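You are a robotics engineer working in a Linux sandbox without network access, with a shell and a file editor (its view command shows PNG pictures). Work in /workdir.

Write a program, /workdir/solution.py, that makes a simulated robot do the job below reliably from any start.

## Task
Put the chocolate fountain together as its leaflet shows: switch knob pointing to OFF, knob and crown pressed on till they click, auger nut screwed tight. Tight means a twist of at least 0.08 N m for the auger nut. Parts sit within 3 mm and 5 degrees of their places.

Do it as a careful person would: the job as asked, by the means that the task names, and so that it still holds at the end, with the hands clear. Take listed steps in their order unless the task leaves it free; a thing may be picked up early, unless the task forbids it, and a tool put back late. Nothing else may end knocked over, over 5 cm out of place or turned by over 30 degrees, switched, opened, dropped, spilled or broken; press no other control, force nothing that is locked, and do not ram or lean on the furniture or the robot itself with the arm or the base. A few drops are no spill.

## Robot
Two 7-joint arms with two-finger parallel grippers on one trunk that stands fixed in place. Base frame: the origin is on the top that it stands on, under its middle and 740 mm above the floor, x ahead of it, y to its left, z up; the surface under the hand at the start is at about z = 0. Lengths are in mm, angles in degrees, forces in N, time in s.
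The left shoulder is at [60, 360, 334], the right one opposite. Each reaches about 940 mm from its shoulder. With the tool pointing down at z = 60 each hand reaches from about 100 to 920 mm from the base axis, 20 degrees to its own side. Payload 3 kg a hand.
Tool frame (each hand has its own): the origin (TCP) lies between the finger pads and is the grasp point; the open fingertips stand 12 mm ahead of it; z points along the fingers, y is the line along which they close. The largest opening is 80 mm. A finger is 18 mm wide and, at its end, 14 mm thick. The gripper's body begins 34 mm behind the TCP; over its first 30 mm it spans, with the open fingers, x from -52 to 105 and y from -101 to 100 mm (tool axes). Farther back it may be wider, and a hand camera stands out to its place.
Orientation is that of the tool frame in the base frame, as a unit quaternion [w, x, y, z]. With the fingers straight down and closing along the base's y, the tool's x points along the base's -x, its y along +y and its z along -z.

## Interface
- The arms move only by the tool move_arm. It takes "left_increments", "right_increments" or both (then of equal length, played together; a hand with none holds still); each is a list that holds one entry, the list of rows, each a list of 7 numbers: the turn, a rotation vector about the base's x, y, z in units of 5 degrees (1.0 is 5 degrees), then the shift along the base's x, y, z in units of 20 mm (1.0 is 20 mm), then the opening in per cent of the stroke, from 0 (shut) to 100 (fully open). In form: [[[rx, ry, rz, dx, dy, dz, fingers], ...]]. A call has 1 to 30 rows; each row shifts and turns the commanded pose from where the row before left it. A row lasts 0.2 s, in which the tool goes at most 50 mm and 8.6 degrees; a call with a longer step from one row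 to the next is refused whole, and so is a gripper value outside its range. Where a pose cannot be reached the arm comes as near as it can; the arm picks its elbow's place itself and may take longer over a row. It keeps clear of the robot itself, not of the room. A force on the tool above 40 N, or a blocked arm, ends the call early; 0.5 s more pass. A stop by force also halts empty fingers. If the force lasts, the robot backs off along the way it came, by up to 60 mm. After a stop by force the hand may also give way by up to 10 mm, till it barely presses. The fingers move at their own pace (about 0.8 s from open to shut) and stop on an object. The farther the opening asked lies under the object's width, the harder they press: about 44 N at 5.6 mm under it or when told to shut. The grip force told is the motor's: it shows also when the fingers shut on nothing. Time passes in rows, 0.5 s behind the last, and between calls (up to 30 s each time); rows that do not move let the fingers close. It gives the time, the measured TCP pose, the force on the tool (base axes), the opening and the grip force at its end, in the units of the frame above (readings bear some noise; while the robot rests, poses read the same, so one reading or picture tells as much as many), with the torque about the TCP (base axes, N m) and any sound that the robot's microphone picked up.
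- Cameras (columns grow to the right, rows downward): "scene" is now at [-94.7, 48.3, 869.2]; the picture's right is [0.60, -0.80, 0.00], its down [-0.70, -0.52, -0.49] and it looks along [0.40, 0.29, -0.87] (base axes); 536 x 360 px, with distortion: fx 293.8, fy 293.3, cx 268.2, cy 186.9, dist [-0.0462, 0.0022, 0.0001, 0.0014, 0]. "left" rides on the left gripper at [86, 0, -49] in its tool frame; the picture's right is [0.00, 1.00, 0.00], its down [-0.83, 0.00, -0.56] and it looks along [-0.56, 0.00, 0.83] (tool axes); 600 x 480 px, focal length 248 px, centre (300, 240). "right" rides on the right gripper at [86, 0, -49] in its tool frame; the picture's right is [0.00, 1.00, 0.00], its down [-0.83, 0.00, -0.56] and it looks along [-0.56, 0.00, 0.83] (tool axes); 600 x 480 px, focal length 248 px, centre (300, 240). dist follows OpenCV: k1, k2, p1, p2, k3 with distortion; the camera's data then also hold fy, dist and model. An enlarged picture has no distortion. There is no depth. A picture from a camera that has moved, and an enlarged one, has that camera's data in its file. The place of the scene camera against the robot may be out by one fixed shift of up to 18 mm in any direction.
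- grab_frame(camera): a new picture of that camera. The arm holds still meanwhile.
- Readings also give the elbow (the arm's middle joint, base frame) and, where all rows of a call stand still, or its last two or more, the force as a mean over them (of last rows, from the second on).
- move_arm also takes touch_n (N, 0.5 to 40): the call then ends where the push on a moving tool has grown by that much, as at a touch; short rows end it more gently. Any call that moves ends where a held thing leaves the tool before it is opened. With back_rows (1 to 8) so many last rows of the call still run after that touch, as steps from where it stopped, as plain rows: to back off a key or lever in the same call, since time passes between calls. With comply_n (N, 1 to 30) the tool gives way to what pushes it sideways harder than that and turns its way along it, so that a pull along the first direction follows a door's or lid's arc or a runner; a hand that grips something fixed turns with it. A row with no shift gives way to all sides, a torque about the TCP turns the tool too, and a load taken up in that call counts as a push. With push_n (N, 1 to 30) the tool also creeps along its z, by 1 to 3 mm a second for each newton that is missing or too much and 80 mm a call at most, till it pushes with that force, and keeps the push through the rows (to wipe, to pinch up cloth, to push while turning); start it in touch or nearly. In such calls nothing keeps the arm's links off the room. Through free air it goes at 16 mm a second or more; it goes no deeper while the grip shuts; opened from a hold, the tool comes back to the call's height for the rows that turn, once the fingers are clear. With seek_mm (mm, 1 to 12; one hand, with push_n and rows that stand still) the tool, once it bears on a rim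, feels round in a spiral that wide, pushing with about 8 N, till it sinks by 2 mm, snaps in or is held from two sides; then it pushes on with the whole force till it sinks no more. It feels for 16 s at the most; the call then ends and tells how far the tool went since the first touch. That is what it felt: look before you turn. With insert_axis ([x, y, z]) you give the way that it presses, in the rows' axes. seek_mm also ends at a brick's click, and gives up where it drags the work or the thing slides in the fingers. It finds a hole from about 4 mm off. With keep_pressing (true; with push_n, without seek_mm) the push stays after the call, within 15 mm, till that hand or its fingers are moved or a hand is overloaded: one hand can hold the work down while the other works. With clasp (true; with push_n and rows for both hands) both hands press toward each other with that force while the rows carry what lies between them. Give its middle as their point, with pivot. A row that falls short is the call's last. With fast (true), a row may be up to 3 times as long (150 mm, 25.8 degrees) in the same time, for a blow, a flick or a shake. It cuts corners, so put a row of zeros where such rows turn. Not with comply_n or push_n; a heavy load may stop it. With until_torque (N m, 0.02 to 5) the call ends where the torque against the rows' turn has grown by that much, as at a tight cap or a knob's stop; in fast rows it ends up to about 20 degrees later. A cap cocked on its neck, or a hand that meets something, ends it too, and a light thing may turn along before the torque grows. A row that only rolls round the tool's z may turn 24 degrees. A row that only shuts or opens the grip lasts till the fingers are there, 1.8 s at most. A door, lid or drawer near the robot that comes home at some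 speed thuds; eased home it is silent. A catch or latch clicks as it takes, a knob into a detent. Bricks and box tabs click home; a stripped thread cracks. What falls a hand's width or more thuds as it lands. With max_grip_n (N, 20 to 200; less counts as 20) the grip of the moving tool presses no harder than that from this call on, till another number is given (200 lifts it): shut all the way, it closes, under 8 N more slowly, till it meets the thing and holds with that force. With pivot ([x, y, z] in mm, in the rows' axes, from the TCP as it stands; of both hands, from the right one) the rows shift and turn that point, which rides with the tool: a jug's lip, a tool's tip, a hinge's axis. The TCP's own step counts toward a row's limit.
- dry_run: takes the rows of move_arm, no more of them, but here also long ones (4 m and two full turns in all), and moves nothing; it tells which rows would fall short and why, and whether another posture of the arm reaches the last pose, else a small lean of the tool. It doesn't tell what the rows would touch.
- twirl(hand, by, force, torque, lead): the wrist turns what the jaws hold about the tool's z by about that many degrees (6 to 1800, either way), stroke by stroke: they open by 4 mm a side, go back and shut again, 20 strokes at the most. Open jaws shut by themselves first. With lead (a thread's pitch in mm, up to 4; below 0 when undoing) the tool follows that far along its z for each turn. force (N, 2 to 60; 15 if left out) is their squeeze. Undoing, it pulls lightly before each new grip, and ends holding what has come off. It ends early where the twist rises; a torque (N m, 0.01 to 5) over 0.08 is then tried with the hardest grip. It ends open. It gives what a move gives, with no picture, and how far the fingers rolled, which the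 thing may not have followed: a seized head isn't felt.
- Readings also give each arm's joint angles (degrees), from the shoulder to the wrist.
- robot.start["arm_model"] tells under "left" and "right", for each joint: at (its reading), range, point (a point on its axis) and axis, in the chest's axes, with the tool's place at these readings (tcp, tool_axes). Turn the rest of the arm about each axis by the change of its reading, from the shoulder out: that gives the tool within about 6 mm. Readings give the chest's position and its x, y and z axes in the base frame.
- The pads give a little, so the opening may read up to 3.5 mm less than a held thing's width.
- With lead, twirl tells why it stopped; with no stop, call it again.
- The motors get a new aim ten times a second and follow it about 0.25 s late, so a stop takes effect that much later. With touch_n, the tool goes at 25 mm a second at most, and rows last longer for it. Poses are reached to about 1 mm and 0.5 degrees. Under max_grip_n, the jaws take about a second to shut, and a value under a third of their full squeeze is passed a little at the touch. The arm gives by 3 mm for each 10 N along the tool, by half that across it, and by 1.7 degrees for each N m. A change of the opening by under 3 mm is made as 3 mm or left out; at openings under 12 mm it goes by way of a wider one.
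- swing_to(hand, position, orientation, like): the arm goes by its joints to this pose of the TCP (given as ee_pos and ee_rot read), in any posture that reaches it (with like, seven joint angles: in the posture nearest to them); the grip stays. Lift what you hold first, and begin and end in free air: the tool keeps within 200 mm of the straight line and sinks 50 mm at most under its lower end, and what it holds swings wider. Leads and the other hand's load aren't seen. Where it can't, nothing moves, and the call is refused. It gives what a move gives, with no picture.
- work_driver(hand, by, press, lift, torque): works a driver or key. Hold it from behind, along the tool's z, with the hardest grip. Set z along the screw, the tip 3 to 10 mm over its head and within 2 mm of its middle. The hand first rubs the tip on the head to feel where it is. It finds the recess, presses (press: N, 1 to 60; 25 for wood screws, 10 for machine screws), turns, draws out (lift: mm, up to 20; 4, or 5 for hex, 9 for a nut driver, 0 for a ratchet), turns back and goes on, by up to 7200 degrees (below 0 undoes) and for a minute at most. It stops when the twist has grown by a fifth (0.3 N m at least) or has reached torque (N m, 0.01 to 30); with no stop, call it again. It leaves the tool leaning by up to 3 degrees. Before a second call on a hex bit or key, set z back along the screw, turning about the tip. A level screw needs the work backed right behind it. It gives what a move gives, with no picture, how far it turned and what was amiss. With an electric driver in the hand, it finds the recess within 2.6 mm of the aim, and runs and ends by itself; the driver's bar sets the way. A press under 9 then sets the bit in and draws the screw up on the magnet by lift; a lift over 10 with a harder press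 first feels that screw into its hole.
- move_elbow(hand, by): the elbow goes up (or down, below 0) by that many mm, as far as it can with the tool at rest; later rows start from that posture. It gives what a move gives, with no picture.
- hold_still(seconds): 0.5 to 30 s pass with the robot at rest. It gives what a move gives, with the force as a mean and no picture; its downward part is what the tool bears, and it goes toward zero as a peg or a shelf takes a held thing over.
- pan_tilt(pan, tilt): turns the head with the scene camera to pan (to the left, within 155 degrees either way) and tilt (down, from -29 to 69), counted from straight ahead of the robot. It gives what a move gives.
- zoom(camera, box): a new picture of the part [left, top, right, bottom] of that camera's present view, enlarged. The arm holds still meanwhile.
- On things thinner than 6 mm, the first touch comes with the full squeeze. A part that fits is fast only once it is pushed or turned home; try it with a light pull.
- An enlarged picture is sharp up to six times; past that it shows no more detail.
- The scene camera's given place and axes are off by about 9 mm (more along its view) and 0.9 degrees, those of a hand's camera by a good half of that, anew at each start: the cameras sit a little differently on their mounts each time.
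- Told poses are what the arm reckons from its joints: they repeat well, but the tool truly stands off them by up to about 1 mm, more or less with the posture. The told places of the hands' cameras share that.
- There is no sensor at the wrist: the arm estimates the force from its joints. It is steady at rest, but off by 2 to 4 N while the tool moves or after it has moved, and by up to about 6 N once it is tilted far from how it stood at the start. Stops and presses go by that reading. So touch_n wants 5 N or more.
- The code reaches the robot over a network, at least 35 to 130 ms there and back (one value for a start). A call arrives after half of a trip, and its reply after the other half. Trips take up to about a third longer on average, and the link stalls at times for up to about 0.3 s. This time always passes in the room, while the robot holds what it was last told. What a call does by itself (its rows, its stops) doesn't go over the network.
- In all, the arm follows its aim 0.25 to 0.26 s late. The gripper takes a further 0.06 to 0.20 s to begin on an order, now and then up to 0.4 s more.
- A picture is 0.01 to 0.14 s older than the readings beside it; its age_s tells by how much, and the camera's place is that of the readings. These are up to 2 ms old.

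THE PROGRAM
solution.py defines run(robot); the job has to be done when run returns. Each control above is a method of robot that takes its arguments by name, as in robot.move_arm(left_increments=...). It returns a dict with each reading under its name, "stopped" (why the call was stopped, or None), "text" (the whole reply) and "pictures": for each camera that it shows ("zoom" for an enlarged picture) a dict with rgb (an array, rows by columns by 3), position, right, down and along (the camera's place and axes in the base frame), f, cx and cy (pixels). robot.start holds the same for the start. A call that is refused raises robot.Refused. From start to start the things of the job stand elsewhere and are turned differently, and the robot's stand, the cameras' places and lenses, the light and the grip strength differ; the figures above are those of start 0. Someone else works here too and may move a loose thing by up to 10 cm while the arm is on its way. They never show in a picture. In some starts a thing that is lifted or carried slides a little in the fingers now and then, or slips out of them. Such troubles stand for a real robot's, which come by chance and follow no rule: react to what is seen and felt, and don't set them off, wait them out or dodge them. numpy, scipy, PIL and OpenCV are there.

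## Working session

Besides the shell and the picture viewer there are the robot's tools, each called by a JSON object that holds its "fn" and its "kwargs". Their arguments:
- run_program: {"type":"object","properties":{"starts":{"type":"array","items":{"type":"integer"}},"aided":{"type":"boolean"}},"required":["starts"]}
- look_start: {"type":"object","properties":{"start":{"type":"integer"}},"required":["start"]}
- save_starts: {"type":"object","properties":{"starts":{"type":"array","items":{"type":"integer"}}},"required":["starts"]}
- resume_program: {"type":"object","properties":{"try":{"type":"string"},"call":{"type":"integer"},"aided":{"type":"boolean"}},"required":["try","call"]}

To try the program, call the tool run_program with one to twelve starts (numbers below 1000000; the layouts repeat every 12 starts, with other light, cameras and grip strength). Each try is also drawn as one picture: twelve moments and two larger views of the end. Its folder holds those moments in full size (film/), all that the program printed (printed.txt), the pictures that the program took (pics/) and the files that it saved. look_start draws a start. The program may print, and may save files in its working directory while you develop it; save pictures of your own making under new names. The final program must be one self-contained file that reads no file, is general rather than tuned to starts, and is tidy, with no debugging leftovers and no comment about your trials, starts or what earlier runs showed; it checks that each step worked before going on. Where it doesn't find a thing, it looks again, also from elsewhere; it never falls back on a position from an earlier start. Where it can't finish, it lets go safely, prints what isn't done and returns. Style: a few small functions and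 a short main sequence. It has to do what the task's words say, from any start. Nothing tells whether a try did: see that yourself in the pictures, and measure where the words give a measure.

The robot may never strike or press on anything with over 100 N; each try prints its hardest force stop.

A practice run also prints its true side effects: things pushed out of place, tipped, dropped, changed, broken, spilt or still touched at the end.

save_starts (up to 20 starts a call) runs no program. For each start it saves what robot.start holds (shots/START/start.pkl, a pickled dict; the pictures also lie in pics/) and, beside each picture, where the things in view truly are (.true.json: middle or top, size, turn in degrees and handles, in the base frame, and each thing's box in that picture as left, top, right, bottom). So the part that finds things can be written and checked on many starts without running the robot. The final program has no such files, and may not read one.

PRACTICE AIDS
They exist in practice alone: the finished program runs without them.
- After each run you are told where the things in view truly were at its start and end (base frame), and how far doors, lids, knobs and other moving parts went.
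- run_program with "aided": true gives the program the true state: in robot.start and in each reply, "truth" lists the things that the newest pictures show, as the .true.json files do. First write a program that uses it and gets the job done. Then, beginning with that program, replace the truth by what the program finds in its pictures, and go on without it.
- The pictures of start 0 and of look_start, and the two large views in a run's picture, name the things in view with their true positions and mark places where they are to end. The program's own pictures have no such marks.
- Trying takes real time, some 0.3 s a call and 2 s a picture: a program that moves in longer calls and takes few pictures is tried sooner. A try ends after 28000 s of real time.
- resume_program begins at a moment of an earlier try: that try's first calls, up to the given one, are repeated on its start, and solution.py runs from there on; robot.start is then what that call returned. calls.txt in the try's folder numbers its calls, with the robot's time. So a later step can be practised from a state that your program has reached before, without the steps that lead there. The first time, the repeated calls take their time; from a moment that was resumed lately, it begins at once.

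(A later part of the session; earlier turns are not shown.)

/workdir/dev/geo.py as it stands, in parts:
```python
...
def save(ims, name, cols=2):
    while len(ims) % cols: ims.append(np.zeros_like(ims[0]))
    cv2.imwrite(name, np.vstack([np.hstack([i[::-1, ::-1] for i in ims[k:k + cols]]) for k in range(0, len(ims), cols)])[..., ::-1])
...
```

{"fn": "run_program", "kwargs": {"starts": [1200,7333,24014,58215,99016,150005,271830,314167,480008,612345,777778,999995], "aided": false}}

```text
start 1200: the program ran to its end; ended at 748 s after 413 calls; force stops 0; side effects: none; picture: runs/069_start1200/film.png
truly, at the start (base frame, mm): fountain base middle [335.0, 466.0, 40.0], turned -92.0 degrees; steel basin middle [385.0, 690.0, 22.0], turned -65.0 degrees; auger middle [199.0, 650.0, 79.0], turned -86.0 degrees; tower middle [236.0, 808.0, 65.0], turned -31.0 degrees; large tier middle [400.0, 310.0, 13.0], turned -90.0 degrees; medium tier middle [217.0, 311.0, 13.0], turned -100.0 degrees; small tier middle [310.0, 195.0, 12.0], turned -90.0 degrees; switch knob middle [110.0, 253.0, 9.0], turned -20.0 degrees; crown middle [402.0, 175.0, 9.0], turned -70.0 degrees; auger nut middle [176.0, 554.0, 12.0], turned -99.0 degrees; pump leaflet middle [589.0, 140.0, 133.0], turned -90.0 degrees; thumb nut middle [309.0, -76.0, 123.0], turned -90.0 degrees; thumb nut middle [265.0, 1.0, 123.0], turned -90.0 degrees; clamp ring middle [265.0, -39.0, 116.0], turned -90.0 degrees; drying stand middle [199.0, 650.0, 12.0], turned -106.0 degrees; prize wheel leaflet middle [675.0, -187.0, 133.0], turned 0.0 degrees
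truly, at the end (base frame, mm): fountain base middle [335.0, 466.0, 40.0], turned -92.0 degrees; steel basin middle [362.0, 465.0, 74.0], turned -92.0 degrees; auger middle [362.0, 465.0, 133.0], turned 175.0 degrees; tower middle [370.0, 464.0, 120.0], turned -92.0 degrees; large tier middle [361.0, 465.0, 108.0], turned -34.0 degrees; medium tier middle [362.0, 464.0, 135.0], turned -41.0 degrees; small tier middle [362.0, 464.0, 159.0], turned -32.0 degrees; switch knob middle [260.0, 469.0, 35.0], turned -92.0 degrees; crown middle [362.0, 465.0, 185.0], turned -20.0 degrees; auger nut middle [362.0, 465.0, 203.0], turned -137.0 degrees; thumb nut middle [309.0, -76.0, 123.0], turned -90.0 degrees; drying stand middle [199.0, 649.0, 12.0], turned -106.0 degrees; thumb nut middle [221.0, -76.0, 123.0], turned -90.0 degrees; clamp ring middle [265.0, -39.0, 116.0], turned -90.0 degrees; pump housing middle [265.0, -67.0, 97.0], turned -90.0 degrees; lock cap middle [265.0, -50.0, 94.0], turned -90.0 degrees

start 7333: the program ran to its end; ended at 749 s after 425 calls; force stops 0; side effects: none; picture: runs/069_start7333/film.png
truly, at the start (base frame, mm): fountain base middle [345.0, 480.0, 40.0], turned -94.0 degrees; steel basin middle [385.0, 690.0, 22.0], turned -65.0 degrees; large tier middle [400.0, 310.0, 13.0], turned -90.0 degrees; medium tier middle [269.0, 330.0, 13.0], turned -95.0 degrees; small tier middle [310.0, 195.0, 12.0], turned -90.0 degrees; switch knob middle [170.0, 248.0, 9.0], turned 8.0 degrees; crown middle [416.0, 200.0, 9.0], turned -81.0 degrees; pump leaflet middle [589.0, 140.0, 133.0], turned -90.0 degrees; fountain leaflet middle [589.0, 570.0, 133.0], turned -90.0 degrees; prize wheel leaflet middle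 [675.0, -187.0, 133.0], turned 0.0 degrees; feeder leaflet middle [791.0, 320.0, 133.0], turned 90.0 degrees; thumb nut middle [309.0, -76.0, 123.0], turned -90.0 degrees; thumb nut middle [265.0, 1.0, 123.0], turned -90.0 degrees; gable middle [953.0, 90.0, 66.0], turned 180.0 degrees; clamp ring middle [265.0, -39.0, 116.0], turned -90.0 degrees; pump housing middle [265.0, -67.0, 97.0], turned -90.0 degrees
truly, at the end (base frame, mm): fountain base middle [332.0, 512.0, 40.0], turned -87.0 degrees; steel basin middle [360.0, 513.0, 74.0], turned -86.0 degrees; auger middle [360.0, 514.0, 133.0], turned -90.0 degrees; tower middle [367.0, 514.0, 120.0], turned -86.0 degrees; large tier middle [359.0, 513.0, 108.0], turned -56.0 degrees; medium tier middle [359.0, 513.0, 135.0], turned -28.0 degrees; small tier middle [360.0, 512.0, 159.0], turned -20.0 degrees; switch knob middle [258.0, 508.0, 35.0], turned -87.0 degrees; crown middle [359.0, 513.0, 185.0], turned -74.0 degrees; auger nut middle [360.0, 514.0, 203.0], turned -80.0 degrees; thumb nut middle [309.0, -76.0, 123.0], turned -90.0 degrees; drying stand middle [223.0, 688.0, 12.0], turned -72.0 degrees; thumb nut middle [221.0, -76.0, 123.0], turned -90.0 degrees; clamp ring middle [265.0, -39.0, 116.0], turned -90.0 degrees; pump housing middle [265.0, -67.0, 97.0], turned -90.0 degrees; lock cap middle [265.0, -50.0, 94.0], turned -90.0 degrees
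Trouble: the base is not where it was expected.

start 24014: the program ran to its end; ended at 709 s after 409 calls; force stops 0; side effects: none; picture: runs/069_start24014/film.png
truly, at the start (base frame, mm): fountain base middle [357.0, 466.0, 40.0], turned -89.0 degrees; steel basin middle [385.0, 690.0, 22.0], turned -65.0 degrees; tower middle [367.0, 831.0, 65.0], turned -39.0 degrees; large tier middle [400.0, 310.0, 13.0], turned -90.0 degrees; medium tier middle [208.0, 315.0, 13.0], turned -103.0 degrees; small tier middle [310.0, 195.0, 12.0], turned -90.0 degrees; switch knob middle [208.0, 216.0, 9.0], turned -46.0 degrees; crown middle [449.0, 160.0, 9.0], turned -75.0 degrees; pump leaflet middle [589.0, 140.0, 133.0], turned -90.0 degrees; thumb nut middle [309.0, -76.0, 123.0], turned -90.0 degrees; thumb nut middle [265.0, 1.0, 123.0], turned -90.0 degrees; fountain leaflet middle [589.0, 570.0, 133.0], turned -90.0 degrees; clamp ring middle [265.0, -39.0, 116.0], turned -90.0 degrees; pump housing middle [265.0, -67.0, 97.0], turned -90.0 degrees; thumb nut middle [221.0, -76.0, 123.0], turned -90.0 degrees; scrap tray middle [255.0, 100.0, 11.0], turned -90.0 degrees
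truly, at the end (base frame, mm): fountain base middle [348.0, 517.0, 40.0], turned -83.0 degrees; steel basin middle [375.0, 520.0, 74.0], turned -82.0 degrees; auger middle [376.0, 520.0, 133.0], turned -87.0 degrees; tower middle [383.0, 521.0, 120.0], turned -82.0 degrees; large tier middle [375.0, 521.0, 108.0], turned -51.0 degrees; medium tier middle [374.0, 520.0, 135.0], turned -6.0 degrees; small tier middle [375.0, 520.0, 159.0], turned -47.0 degrees; switch knob middle [275.0, 507.0, 35.0], turned -83.0 degrees; crown middle [375.0, 520.0, 185.0], turned -43.0 degrees; auger nut middle [376.0, 520.0, 203.0], turned -97.0 degrees; thumb nut middle [309.0, -76.0, 123.0], turned -90.0 degrees; drying stand middle [219.0, 636.0, 12.0], turned -113.0 degrees; thumb nut middle [221.0, -76.0, 123.0], turned -90.0 degrees; clamp ring middle [265.0, -39.0, 116.0], turned -90.0 degrees; pump housing middle [265.0, -67.0, 97.0], turned -90.0 degrees; lock cap middle [265.0, -50.0, 94.0], turned -90.0 degrees
Trouble: the base is not where it was expected.

start 58215: the program ran to its end; ended at 1338 s after 688 calls; force stops 0; side effects: none; picture: runs/069_start58215/film.png
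truly, at the start (base frame, mm): fountain base middle [357.0, 477.0, 40.0], turned -96.0 degrees; steel basin middle [385.0, 690.0, 22.0], turned -65.0 degrees; auger middle [174.0, 642.0, 79.0], turned -59.0 degrees; tower middle [133.0, 739.0, 65.0], turned -3.0 degrees; large tier middle [400.0, 310.0, 13.0], turned -90.0 degrees; medium tier middle [215.0, 317.0, 13.0], turned -82.0 degrees; small tier middle [310.0, 195.0, 12.0], turned -90.0 degrees; switch knob middle [100.0, 240.0, 9.0], turned 0.0 degrees; crown middle [439.0, 185.0, 9.0], turned -76.0 degrees; auger nut middle [189.0, 508.0, 12.0], turned -119.0 degrees; pump leaflet middle [589.0, 140.0, 133.0], turned -90.0 degrees; prize wheel leaflet middle [675.0, -187.0, 133.0], turned 0.0 degrees; thumb nut middle [309.0, -76.0, 123.0], turned -90.0 degrees; drying stand middle [174.0, 642.0, 12.0], turned -79.0 degrees; thumb nut middle [265.0, 1.0, 123.0], turned -90.0 degrees; clamp ring middle [265.0, -39.0, 116.0], turned -90.0 degrees
truly, at the end (base frame, mm): fountain base middle [354.0, 464.0, 40.0], turned -84.0 degrees; steel basin middle [394.0, 459.0, 84.0], turned -37.0 degrees; switch knob middle [280.0, 457.0, 35.0], turned -84.0 degrees; crown middle [212.0, 746.0, 20.0], turned -22.0 degrees; auger nut middle [214.0, 702.0, 12.0], turned -22.0 degrees; thumb nut middle [309.0, -76.0, 123.0], turned -90.0 degrees; drying stand middle [165.0, 640.0, 12.0], turned -82.0 degrees; thumb nut middle [221.0, -76.0, 123.0], turned -90.0 degrees; clamp ring middle [265.0, -39.0, 116.0], turned -90.0 degrees; pump housing middle [265.0, -67.0, 97.0], turned -90.0 degrees; lock cap middle [265.0, -50.0, 94.0], turned -90.0 degrees; coin trap middle [265.0, -50.0, 86.0], turned -90.0 degrees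; thumb nut middle [265.0, 1.0, 123.0], turned -90.0 degrees; new impeller middle [265.0, -50.0, 79.0], turned -90.0 degrees; prize wheel leaflet middle [675.0, -187.0, 133.0], turned 0.0 degrees; broken impeller middle [245.0, -190.0, 8.0], turned -78.0 degrees
Trouble: the auger is not where it was expected.
Trouble: the auger nut slipped out of the fingers.
Trouble: the auger nut is not where it was expected.
Trouble: the fingers did not get hold of the auger nut.
Trouble: the auger nut is not where it was expected.
Trouble: the fingers did not get hold of the auger nut.
Not done: auger nut

start 99016: the program ran to its end; ended at 680 s after 391 calls; force stops 0; side effects: none; picture: runs/069_start99016/film.png
truly, at the start (base frame, mm): fountain base middle [351.0, 479.0, 40.0], turned -96.0 degrees; steel basin middle [385.0, 690.0, 22.0], turned -65.0 degrees; large tier middle [400.0, 310.0, 13.0], turned -90.0 degrees; medium tier middle [263.0, 315.0, 13.0], turned -80.0 degrees; small tier middle [310.0, 195.0, 12.0], turned -90.0 degrees; switch knob middle [168.0, 284.0, 9.0], turned -39.0 degrees; crown middle [446.0, 157.0, 9.0], turned -67.0 degrees; pump leaflet middle [589.0, 140.0, 133.0], turned -90.0 degrees; thumb nut middle [309.0, -76.0, 123.0], turned -90.0 degrees; thumb nut middle [265.0, 1.0, 123.0], turned -90.0 degrees; clamp ring middle [265.0, -39.0, 116.0], turned -90.0 degrees; pump housing middle [265.0, -67.0, 97.0], turned -90.0 degrees; fountain leaflet middle [589.0, 570.0, 133.0], turned -90.0 degrees; thumb nut middle [221.0, -76.0, 123.0], turned -90.0 degrees; prize wheel leaflet middle [675.0, -187.0, 133.0], turned 0.0 degrees; scrap tray middle [255.0, 100.0, 11.0], turned -90.0 degrees
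truly, at the end (base frame, mm): fountain base middle [351.0, 479.0, 40.0], turned -96.0 degrees; steel basin middle [378.0, 476.0, 74.0], turned -95.0 degrees; auger middle [378.0, 476.0, 133.0], turned -97.0 degrees; tower middle [385.0, 475.0, 120.0], turned -96.0 degrees; large tier middle [377.0, 475.0, 108.0], turned -95.0 degrees; medium tier middle [377.0, 475.0, 135.0], turned -59.0 degrees; small tier middle [377.0, 475.0, 159.0], turned -34.0 degrees; switch knob middle [277.0, 486.0, 35.0], turned -95.0 degrees; crown middle [377.0, 476.0, 185.0], turned -46.0 degrees; auger nut middle [378.0, 476.0, 203.0], turned 152.0 degrees; thumb nut middle [309.0, -76.0, 123.0], turned -90.0 degrees; drying stand middle [233.0, 641.0, 12.0], turned -84.0 degrees; thumb nut middle [221.0, -76.0, 123.0], turned -90.0 degrees; clamp ring middle [265.0, -39.0, 116.0], turned -90.0 degrees; pump housing middle [265.0, -67.0, 97.0], turned -90.0 degrees; lock cap middle [265.0, -50.0, 94.0], turned -90.0 degrees

start 150005: the program ran to its end; ended at 693 s after 400 calls; force stops 0; side effects: none; picture: runs/069_start150005/film.png
truly, at the start (base frame, mm): fountain base middle [355.0, 470.0, 40.0], turned -87.0 degrees; steel basin middle [385.0, 690.0, 22.0], turned -65.0 degrees; auger middle [192.0, 629.0, 79.0], turned -78.0 degrees; tower middle [314.0, 837.0, 65.0], turned -57.0 degrees; large tier middle [400.0, 310.0, 13.0], turned -90.0 degrees; medium tier middle [258.0, 305.0, 13.0], turned -85.0 degrees; small tier middle [310.0, 195.0, 12.0], turned -90.0 degrees; switch knob middle [133.0, 256.0, 9.0], turned -13.0 degrees; crown middle [391.0, 209.0, 9.0], turned -82.0 degrees; auger nut middle [190.0, 501.0, 12.0], turned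 -107.0 degrees; pump leaflet middle [589.0, 140.0, 133.0], turned -90.0 degrees; prize wheel leaflet middle [675.0, -186.0, 133.0], turned 0.0 degrees; thumb nut middle [309.0, -76.0, 123.0], turned -90.0 degrees; fountain leaflet middle [589.0, 570.0, 133.0], turned -90.0 degrees; thumb nut middle [265.0, 1.0, 123.0], turned -90.0 degrees; clamp ring middle [265.0, -39.0, 116.0], turned -90.0 degrees
truly, at the end (base frame, mm): fountain base middle [355.0, 470.0, 40.0], turned -87.0 degrees; steel basin middle [383.0, 471.0, 74.0], turned -86.0 degrees; auger middle [382.0, 472.0, 133.0], turned -178.0 degrees; tower middle [391.0, 472.0, 120.0], turned -86.0 degrees; large tier middle [383.0, 472.0, 108.0], turned -116.0 degrees; medium tier middle [383.0, 471.0, 135.0], turned -18.0 degrees; small tier middle [383.0, 472.0, 159.0], turned -53.0 degrees; switch knob middle [280.0, 466.0, 35.0], turned -88.0 degrees; crown middle [383.0, 472.0, 185.0], turned 12.0 degrees; auger nut middle [382.0, 472.0, 203.0], turned -139.0 degrees; thumb nut middle [309.0, -76.0, 123.0], turned -90.0 degrees; thumb nut middle [221.0, -76.0, 123.0], turned -90.0 degrees; drying stand middle [192.0, 629.0, 12.0], turned -98.0 degrees; clamp ring middle [265.0, -39.0, 116.0], turned -90.0 degrees; pump housing middle [265.0, -67.0, 97.0], turned -90.0 degrees; lock cap middle [265.0, -50.0, 94.0], turned -90.0 degrees

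start 271830: the program ran to its end; ended at 811 s after 449 calls; force stops 0; side effects: none; picture: runs/069_start271830/film.png
truly, at the start (base frame, mm): fountain base middle [354.0, 481.0, 40.0], turned -94.0 degrees; steel basin middle [385.0, 690.0, 22.0], turned -65.0 degrees; auger middle [217.0, 645.0, 79.0], turned -66.0 degrees; tower middle [156.0, 745.0, 65.0], turned -5.0 degrees; large tier middle [400.0, 310.0, 13.0], turned -90.0 degrees; medium tier middle [261.0, 298.0, 13.0], turned -89.0 degrees; small tier middle [310.0, 195.0, 12.0], turned -90.0 degrees; switch knob middle [140.0, 257.0, 9.0], turned -24.0 degrees; crown middle [408.0, 202.0, 9.0], turned -92.0 degrees; auger nut middle [171.0, 430.0, 12.0], turned -95.0 degrees; pump leaflet middle [589.0, 140.0, 133.0], turned -90.0 degrees; thumb nut middle [309.0, -76.0, 123.0], turned -90.0 degrees; prize wheel leaflet middle [675.0, -187.0, 133.0], turned 0.0 degrees; drying stand middle [217.0, 645.0, 12.0], turned -86.0 degrees; thumb nut middle [265.0, 1.0, 123.0], turned -90.0 degrees; clamp ring middle [265.0, -39.0, 116.0], turned -90.0 degrees
truly, at the end (base frame, mm): fountain base middle [354.0, 481.0, 40.0], turned -94.0 degrees; steel basin middle [381.0, 480.0, 74.0], turned -93.0 degrees; auger middle [381.0, 479.0, 133.0], turned -98.0 degrees; tower middle [390.0, 479.0, 120.0], turned -93.0 degrees; large tier middle [381.0, 480.0, 108.0], turned -93.0 degrees; medium tier middle [381.0, 479.0, 135.0], turned -29.0 degrees; small tier middle [381.0, 479.0, 159.0], turned -53.0 degrees; switch knob middle [279.0, 486.0, 35.0], turned -94.0 degrees; crown middle [381.0, 479.0, 185.0], turned -29.0 degrees; auger nut middle [381.0, 479.0, 203.0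], turned 155.0 degrees; thumb nut middle [309.0, -76.0, 123.0], turned -90.0 degrees; drying stand middle [217.0, 645.0, 12.0], turned -86.0 degrees; thumb nut middle [221.0, -76.0, 123.0], turned -90.0 degrees; clamp ring middle [265.0, -39.0, 116.0], turned -90.0 degrees; pump housing middle [265.0, -67.0, 97.0], turned -90.0 degrees; lock cap middle [265.0, -50.0, 94.0], turned -90.0 degrees
Trouble: the switch knob slipped out of the fingers.

start 314167: the program ran to its end; ended at 669 s after 393 calls; force stops 0; side effects: none; picture: runs/069_start314167/film.png
truly, at the start (base frame, mm): fountain base middle [338.0, 490.0, 40.0], turned -90.0 degrees; steel basin middle [385.0, 690.0, 22.0], turned -65.0 degrees; auger middle [220.0, 659.0, 79.0], turned -71.0 degrees; large tier middle [386.0, 336.0, 13.0], turned -92.0 degrees; medium tier middle [195.0, 337.0, 13.0], turned -87.0 degrees; small tier middle [301.0, 213.0, 12.0], turned -96.0 degrees; switch knob middle [135.0, 210.0, 9.0], turned -33.0 degrees; crown middle [418.0, 232.0, 9.0], turned -108.0 degrees; auger nut middle [198.0, 523.0, 12.0], turned -85.0 degrees; pump leaflet middle [589.0, 140.0, 133.0], turned -90.0 degrees; prize wheel leaflet middle [675.0, -187.0, 133.0], turned 0.0 degrees; feeder leaflet middle [791.0, 320.0, 133.0], turned 90.0 degrees; thumb nut middle [309.0, -76.0, 123.0], turned -90.0 degrees; thumb nut middle [265.0, 1.0, 123.0], turned -90.0 degrees; fountain leaflet middle [589.0, 570.0, 133.0], turned -90.0 degrees; drying stand middle [220.0, 659.0, 12.0], turned -91.0 degrees
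truly, at the end (base frame, mm): fountain base middle [338.0, 490.0, 40.0], turned -90.0 degrees; steel basin middle [365.0, 490.0, 74.0], turned -90.0 degrees; auger middle [365.0, 490.0, 133.0], turned -95.0 degrees; tower middle [372.0, 490.0, 120.0], turned -90.0 degrees; large tier middle [364.0, 490.0, 108.0], turned -38.0 degrees; medium tier middle [364.0, 489.0, 135.0], turned -60.0 degrees; small tier middle [364.0, 489.0, 159.0], turned -27.0 degrees; switch knob middle [263.0, 490.0, 35.0], turned -90.0 degrees; crown middle [364.0, 490.0, 185.0], turned -73.0 degrees; auger nut middle [365.0, 490.0, 203.0], turned -118.0 degrees; thumb nut middle [309.0, -76.0, 123.0], turned -90.0 degrees; drying stand middle [220.0, 659.0, 12.0], turned -91.0 degrees; thumb nut middle [221.0, -76.0, 123.0], turned -90.0 degrees; clamp ring middle [265.0, -39.0, 116.0], turned -90.0 degrees; pump housing middle [265.0, -67.0, 97.0], turned -90.0 degrees; lock cap middle [265.0, -50.0, 94.0], turned -90.0 degrees

start 480008: the program ran to its end; ended at 774 s after 428 calls; force stops 0; side effects: none; picture: runs/069_start480008/film.png
truly, at the start (base frame, mm): fountain base middle [316.0, 471.0, 40.0], turned -91.0 degrees; steel basin middle [385.0, 690.0, 22.0], turned -65.0 degrees; auger middle [181.0, 654.0, 79.0], turned -81.0 degrees; tower middle [202.0, 754.0, 65.0], turned -71.0 degrees; large tier middle [404.0, 312.0, 13.0], turned -94.0 degrees; medium tier middle [250.0, 327.0, 13.0], turned -90.0 degrees; small tier middle [310.0, 195.0, 12.0], turned -90.0 degrees; switch knob middle [126.0, 226.0, 9.0], turned -22.0 degrees; crown middle [392.0, 152.0, 9.0], turned -55.0 degrees; auger nut middle [205.0, 581.0, 12.0],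 turned -103.0 degrees; pump leaflet middle [589.0, 140.0, 133.0], turned -90.0 degrees; thumb nut middle [309.0, -76.0, 123.0], turned -90.0 degrees; thumb nut middle [265.0, 1.0, 123.0], turned -90.0 degrees; clamp ring middle [265.0, -39.0, 116.0], turned -90.0 degrees; prize wheel leaflet middle [675.0, -187.0, 133.0], turned 0.0 degrees; pump housing middle [265.0, -67.0, 97.0], turned -90.0 degrees
truly, at the end (base frame, mm): fountain base middle [345.0, 482.0, 40.0], turned -90.0 degrees; steel basin middle [372.0, 483.0, 74.0], turned -90.0 degrees; auger middle [372.0, 482.0, 133.0], turned -93.0 degrees; tower middle [380.0, 483.0, 120.0], turned -90.0 degrees; large tier middle [372.0, 482.0, 108.0], turned -40.0 degrees; medium tier middle [371.0, 482.0, 135.0], turned -30.0 degrees; small tier middle [371.0, 482.0, 159.0], turned -23.0 degrees; switch knob middle [270.0, 481.0, 35.0], turned -90.0 degrees; crown middle [372.0, 483.0, 185.0], turned 10.0 degrees; auger nut middle [372.0, 482.0, 203.0], turned 140.0 degrees; thumb nut middle [309.0, -76.0, 123.0], turned -90.0 degrees; drying stand middle [181.0, 654.0, 12.0], turned -101.0 degrees; thumb nut middle [221.0, -76.0, 123.0], turned -90.0 degrees; clamp ring middle [265.0, -39.0, 116.0], turned -90.0 degrees; pump housing middle [265.0, -67.0, 97.0], turned -90.0 degrees; coin trap middle [265.0, -50.0, 86.0], turned -90.0 degrees

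start 612345: the program ran to its end; ended at 782 s after 426 calls; force stops 0; side effects: none; picture: runs/069_start612345/film.png
truly, at the start (base frame, mm): fountain base middle [352.0, 480.0, 40.0], turned -91.0 degrees; steel basin middle [386.0, 692.0, 22.0], turned -68.0 degrees; auger middle [215.0, 649.0, 79.0], turned -76.0 degrees; tower middle [202.0, 794.0, 65.0], turned -52.0 degrees; large tier middle [400.0, 312.0, 13.0], turned -94.0 degrees; medium tier middle [232.0, 315.0, 13.0], turned -77.0 degrees; small tier middle [310.0, 195.0, 12.0], turned -90.0 degrees; switch knob middle [215.0, 218.0, 9.0], turned -48.0 degrees; crown middle [439.0, 192.0, 9.0], turned -95.0 degrees; auger nut middle [154.0, 492.0, 12.0], turned -67.0 degrees; pump leaflet middle [589.0, 140.0, 133.0], turned -90.0 degrees; thumb nut middle [309.0, -76.0, 123.0], turned -90.0 degrees; thumb nut middle [265.0, 1.0, 123.0], turned -90.0 degrees; clamp ring middle [265.0, -39.0, 116.0], turned -90.0 degrees; drying stand middle [215.0, 649.0, 12.0], turned -96.0 degrees; prize wheel leaflet middle [675.0, -187.0, 133.0], turned 0.0 degrees
truly, at the end (base frame, mm): fountain base middle [352.0, 480.0, 40.0], turned -91.0 degrees; steel basin middle [379.0, 480.0, 74.0], turned -91.0 degrees; auger middle [379.0, 480.0, 133.0], turned -94.0 degrees; tower middle [387.0, 480.0, 120.0], turned -91.0 degrees; large tier middle [379.0, 480.0, 108.0], turned -127.0 degrees; medium tier middle [379.0, 480.0, 135.0], turned 15.0 degrees; small tier middle [378.0, 480.0, 159.0], turned -30.0 degrees; switch knob middle [277.0, 482.0, 35.0], turned -91.0 degrees; crown middle [379.0, 480.0, 185.0], turned -66.0 degrees; auger nut middle [379.0, 480.0,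 203.0], turned -94.0 degrees; thumb nut middle [309.0, -76.0, 123.0], turned -90.0 degrees; drying stand middle [215.0, 649.0, 12.0], turned -96.0 degrees; thumb nut middle [221.0, -76.0, 123.0], turned -90.0 degrees; clamp ring middle [265.0, -39.0, 116.0], turned -90.0 degrees; pump housing middle [265.0, -67.0, 97.0], turned -90.0 degrees; lock cap middle [265.0, -50.0, 94.0], turned -90.0 degrees
Trouble: the tower is not where it was expected.

start 777778: the program ran to its end; ended at 682 s after 378 calls; force stops 0; side effects: none; picture: runs/069_start777778/film.png
truly, at the start (base frame, mm): fountain base middle [355.0, 476.0, 40.0], turned -85.0 degrees; steel basin middle [382.0, 703.0, 22.0], turned -72.0 degrees; large tier middle [400.0, 310.0, 13.0], turned -90.0 degrees; medium tier middle [234.0, 307.0, 13.0], turned -102.0 degrees; small tier middle [310.0, 195.0, 12.0], turned -90.0 degrees; switch knob middle [163.0, 190.0, 9.0], turned -35.0 degrees; crown middle [440.0, 188.0, 9.0], turned -73.0 degrees; pump leaflet middle [589.0, 140.0, 133.0], turned -90.0 degrees; fountain leaflet middle [589.0, 570.0, 133.0], turned -90.0 degrees; thumb nut middle [309.0, -76.0, 123.0], turned -90.0 degrees; thumb nut middle [265.0, 1.0, 123.0], turned -90.0 degrees; prize wheel leaflet middle [675.0, -187.0, 133.0], turned 0.0 degrees; clamp ring middle [265.0, -39.0, 116.0], turned -90.0 degrees; pump housing middle [265.0, -67.0, 97.0], turned -90.0 degrees; thumb nut middle [221.0, -76.0, 123.0], turned -90.0 degrees; pump motor middle [265.0, -50.0, 61.0], turned -90.0 degrees
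truly, at the end (base frame, mm): fountain base middle [355.0, 476.0, 40.0], turned -85.0 degrees; steel basin middle [383.0, 479.0, 74.0], turned -84.0 degrees; auger middle [383.0, 479.0, 133.0], turned -87.0 degrees; tower middle [391.0, 479.0, 120.0], turned -84.0 degrees; large tier middle [383.0, 479.0, 108.0], turned -110.0 degrees; medium tier middle [384.0, 478.0, 135.0], turned -39.0 degrees; small tier middle [384.0, 479.0, 159.0], turned -52.0 degrees; switch knob middle [281.0, 470.0, 35.0], turned -84.0 degrees; crown middle [383.0, 479.0, 185.0], turned -64.0 degrees; auger nut middle [383.0, 479.0, 203.0], turned -116.0 degrees; thumb nut middle [309.0, -76.0, 123.0], turned -90.0 degrees; thumb nut middle [221.0, -76.0, 123.0], turned -90.0 degrees; clamp ring middle [265.0, -39.0, 116.0], turned -90.0 degrees; pump housing middle [265.0, -67.0, 97.0], turned -90.0 degrees; drying stand middle [146.0, 596.0, 12.0], turned -66.0 degrees; coin trap middle [265.0, -50.0, 86.0], turned -90.0 degrees

start 999995: the program ran to its end; ended at 724 s after 425 calls; force stops 0; side effects: none; picture: runs/069_start999995/film.png
truly, at the start (base frame, mm): fountain base middle [355.0, 481.0, 40.0], turned -89.0 degrees; steel basin middle [385.0, 690.0, 22.0], turned -65.0 degrees; large tier middle [390.0, 316.0, 13.0], turned -85.0 degrees; medium tier middle [221.0, 333.0, 13.0], turned -98.0 degrees; small tier middle [310.0, 195.0, 12.0], turned -90.0 degrees; switch knob middle [231.0, 196.0, 9.0], turned 4.0 degrees; crown middle [403.0, 138.0, 9.0], turned -91.0 degrees; pump leaflet middle [589.0, 140.0, 133.0], turned -90.0 degrees; prize wheel leaflet middle [675.0, -187.0, 133.0], turned 0.0 degrees; thumb nut middle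 [309.0, -76.0, 123.0], turned -90.0 degrees; fountain leaflet middle [589.0, 570.0, 133.0], turned -90.0 degrees; thumb nut middle [265.0, 1.0, 123.0], turned -90.0 degrees; clamp ring middle [265.0, -39.0, 116.0], turned -90.0 degrees; pump housing middle [265.0, -67.0, 97.0], turned -90.0 degrees; thumb nut middle [221.0, -76.0, 123.0], turned -90.0 degrees; pump motor middle [265.0, -50.0, 61.0], turned -90.0 degrees
truly, at the end (base frame, mm): fountain base middle [355.0, 481.0, 40.0], turned -89.0 degrees; steel basin middle [383.0, 481.0, 74.0], turned -88.0 degrees; auger middle [383.0, 481.0, 133.0], turned -88.0 degrees; tower middle [392.0, 481.0, 120.0], turned -88.0 degrees; large tier middle [383.0, 480.0, 108.0], turned -66.0 degrees; medium tier middle [384.0, 480.0, 135.0], turned -68.0 degrees; small tier middle [384.0, 480.0, 159.0], turned -27.0 degrees; switch knob middle [281.0, 479.0, 35.0], turned -89.0 degrees; crown middle [384.0, 481.0, 185.0], turned -32.0 degrees; auger nut middle [383.0, 481.0, 203.0], turned 177.0 degrees; thumb nut middle [309.0, -76.0, 123.0], turned -90.0 degrees; thumb nut middle [221.0, -76.0, 123.0], turned -90.0 degrees; clamp ring middle [265.0, -39.0, 116.0], turned -90.0 degrees; drying stand middle [147.0, 621.0, 12.0], turned -62.0 degrees; pump housing middle [265.0, -67.0, 97.0], turned -90.0 degrees; lock cap middle [265.0, -50.0, 94.0], turned -90.0 degrees
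Trouble: the medium tier is not where it was expected.
```

View /workdir/runs/069_start58215/film.png

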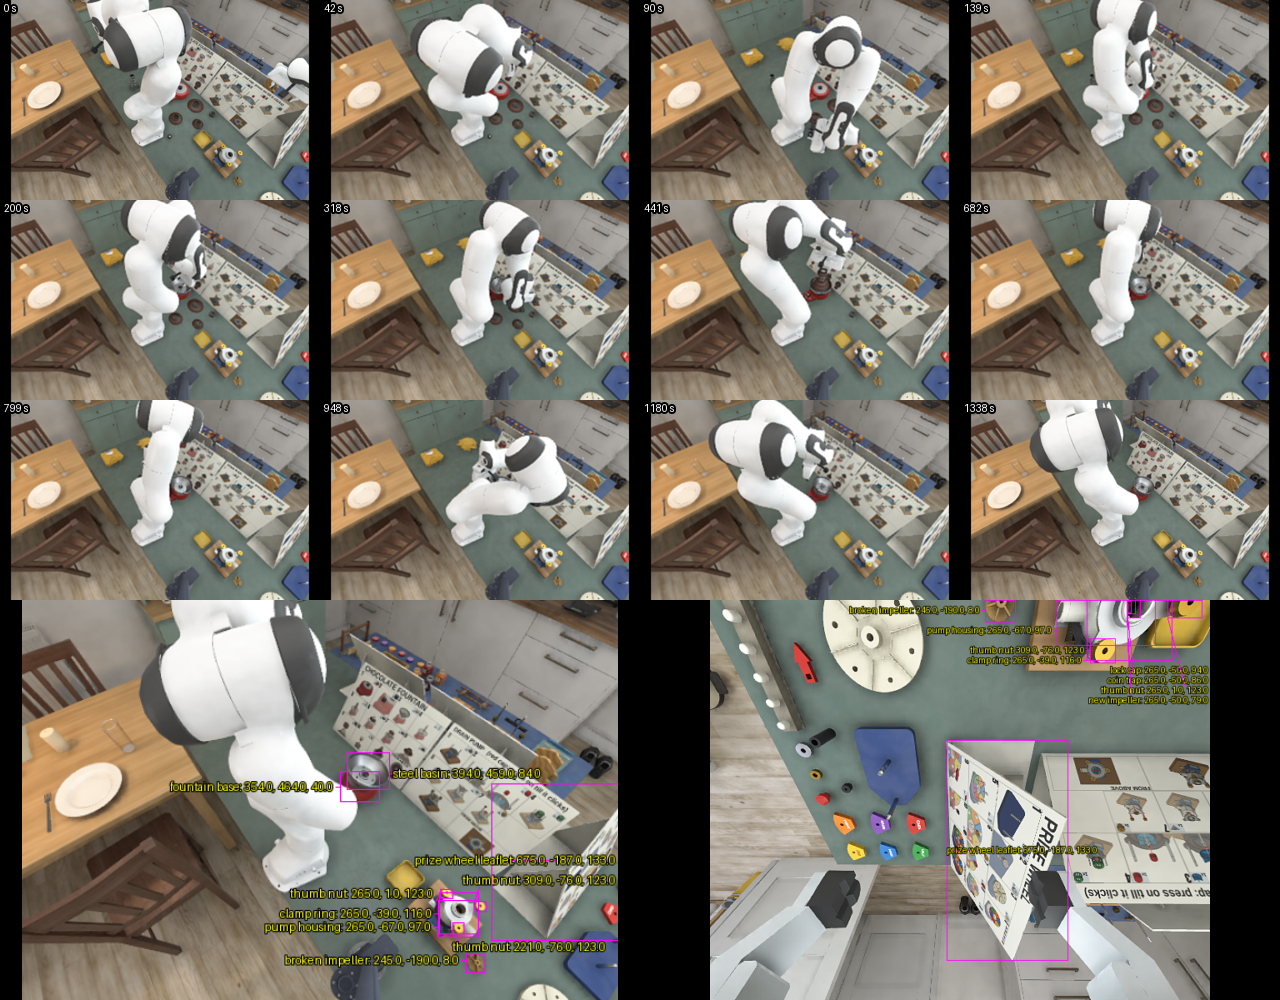

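```bash
cd /workdir && sed -n 375,520p runs/069_start58215/calls.txt | awk '{printf "%s:%s:%s ", $1,$2,substr($4,1,4)}'; echo; ls runs/069_start58215/pics/*.png | xargs -n1 basename | sed 's/.png//' | tail -105 | tr '\n' ' '
```

```text
375:549.8:move 376:549.9:zoom 377:551.4:move 378:552.5:move 379:553.5:move 380:554.6:move 381:555.9:move 382:572.7:move 383:573.7:move 384:575.0:move 385:575.1:zoom 386:575.6:dry_ 387:577.2:move 388:577.3:zoom 389:578.8:move 390:580.6:dry_ 391:582.5:move 392:583.5:move 393:584.7:move 394:586.2:move 395:586.4:dry_ 396:589.6:move 397:589.7:grab 398:590.0:dry_ 399:592.0:move 400:592.1:grab 401:592.4:dry_ 402:594.3:move 403:594.4:grab 404:596.2:dry_ 405:600.4:move 406:600.5:zoom 407:600.9:dry_ 408:607.5:move 409:610.4:move 410:610.5:zoom 411:617.9:dry_ 412:624.5:move 413:626.6:move 414:626.7:zoom 415:627.1:dry_ 416:633.7:move 417:636.6:move 418:636.7:zoom 419:645.2:dry_ 420:651.9:move 421:653.5:move 422:653.6:zoom 423:654.5:dry_ 424:661.2:move 425:663.2:move 426:663.3:zoom 427:675.8:dry_ 428:682.4:move 429:684.1:move 430:684.2:zoom 431:684.6:dry_ 432:691.3:move 433:694.1:move 434:694.2:zoom 435:703.0:dry_ 436:709.7:move 437:712.1:move 438:712.2:zoom 439:712.9:dry_ 440:719.5:move 441:721.3:move 442:721.4:zoom 443:731.2:dry_ 444:735.7:move 445:735.8:grab 446:736.2:dry_ 447:739.1:move 448:739.2:grab 449:739.6:dry_ 450:741.6:move 451:741.7:grab 452:744.2:move 453:744.5:dry_ 454:749.9:move 455:750.0:zoom 456:751.3:move 457:752.5:move 458:753.6:move 459:753.8:dry_ 460:758.4:move 461:758.6:grab 462:758.9:dry_ 463:761.4:move 464:761.5:grab 465:761.9:dry_ 466:764.4:move 467:764.5:grab 468:766.8:dry_ 469:771.2:move 470:771.4:zoom 471:771.8:dry_ 472:778.4:move 473:781.6:move 474:781.8:zoom 475:792.2:dry_ 476:798.8:move 477:800.9:move 478:801.0:zoom 479:801.4:dry_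 480:808.0:move 481:811.2:move 482:811.4:zoom 483:818.6:dry_ 484:825.3:move 485:827.4:move 486:827.5:zoom 487:827.9:dry_ 488:834.5:move 489:837.4:move 490:837.5:zoom 491:844.7:dry_ 492:851.3:move 493:852.5:move 494:852.7:zoom 495:853.1:dry_ 496:859.7:move 497:861.1:move 498:861.3:zoom 499:869.1:dry_ 500:875.8:move 501:878.6:move 502:878.8:zoom 503:879.1:dry_ 504:885.7:move 505:888.6:move 506:888.7:zoom 507:896.6:dry_ 508:903.2:move 509:905.6:move 510:905.8:zoom 511:906.2:dry_ 512:912.9:move 513:915.1:move 514:915.2:zoom 515:923.3:dry_ 516:930.7:move 517:932.7:move 518:932.8:zoom 519:934.0:dry_ 520:940.6:move 
274_left 280_zoom 295_zoom 300_zoom 304_zoom 306_zoom 312_zoom 316_left 319_left 323_left 327_zoom 332_zoom 335_zoom 338_zoom 343_zoom 347_left 350_left 353_left 358_zoom 363_zoom 366_zoom 368_zoom 379_zoom 383_left 386_left 389_left 394_zoom 409_zoom 414_zoom 418_zoom 420_zoom 429_zoom 433_zoom 442_left 445_left 448_left 451_zoom 456_zoom 460_zoom 464_zoom 469_zoom 473_zoom 478_zoom 482_zoom 486_zoom 491_zoom 494_left 497_left 500_left 504_zoom 511_left 514_left 517_left 520_zoom 524_zoom 529_zoom 533_zoom 537_zoom 541_zoom 546_zoom 550_zoom 554_zoom 558_zoom 563_zoom 567_zoom 571_zoom 574_zoom 578_left 581_left 584_left 588_zoom 599_left 602_left 605_left 608_zoom 613_zoom 617_zoom 621_zoom 625_zoom 630_zoom 634_zoom 638_zoom 642_zoom 647_zoom 650_zoom 654_zoom 658_zoom 662_zoom 666_left 669_left 672_left 676_zoom 682_left 685_left 688_left 691_zoom 695_zoom 706_zoom 715_left 718_left 721_left 724_zoom 728_zoom 732_zoom 737_zoom 
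```

```bash
cd /workdir && cat > dev/sheet.py <<'E'
import sys
from PIL import Image, ImageDraw
run, out, names = sys.argv[1], sys.argv[2], sys.argv[3:]
cols = 4 if len(names) > 6 else 3
W = Image.new('RGB', (cols * 380, ((len(names) + cols - 1) // cols) * 304))
for i, n in enumerate(names):
    m = Image.open(f'/workdir/runs/{run}/pics/{n}.png').convert('RGB').resize((380, 304))
    ImageDraw.Draw(m).text((4, 4), n, fill=(255, 255, 0))
    W.paste(m, ((i % cols) * 380, (i // cols) * 304))
W.save(out)
E
python3 dev/sheet.py 069_start58215 dev/s58.png 379_zoom 386_left 394_zoom 409_zoom 414_zoom 418_zoom 420_zoom 429_zoom 433_zoom 442_left 445_left 448_left; sed -n 335,376p runs/069_start58215/calls.txt | awk '{printf "%s:%s:%s ", $1,$2,substr($4,1,4)}'
```

```text
335:492.5:move 336:493.9:move 337:494.0:zoom 338:495.5:move 339:495.7:dry_ 340:497.7:move 341:497.9:grab 342:498.2:dry_ 343:500.5:move 344:500.6:grab 345:500.9:dry_ 346:503.6:move 347:503.7:grab 348:506.7:move 349:507.9:move 350:508.2:dry_ 351:512.2:move 352:512.4:zoom 353:513.4:move 354:515.7:move 355:516.9:move 356:518.7:move 357:521.2:dry_ 358:524.0:move 359:526.1:move 360:529.0:move 361:530.0:move 362:531.4:move 363:532.3:move 364:532.8:dry_ 365:535.8:move 366:536.0:zoom 367:537.0:move 368:539.3:move 369:540.3:move 370:542.1:move 371:542.2:zoom 372:542.8:dry_ 373:547.8:move 374:548.0:zoom 375:549.8:move 376:549.9:zoom 
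```

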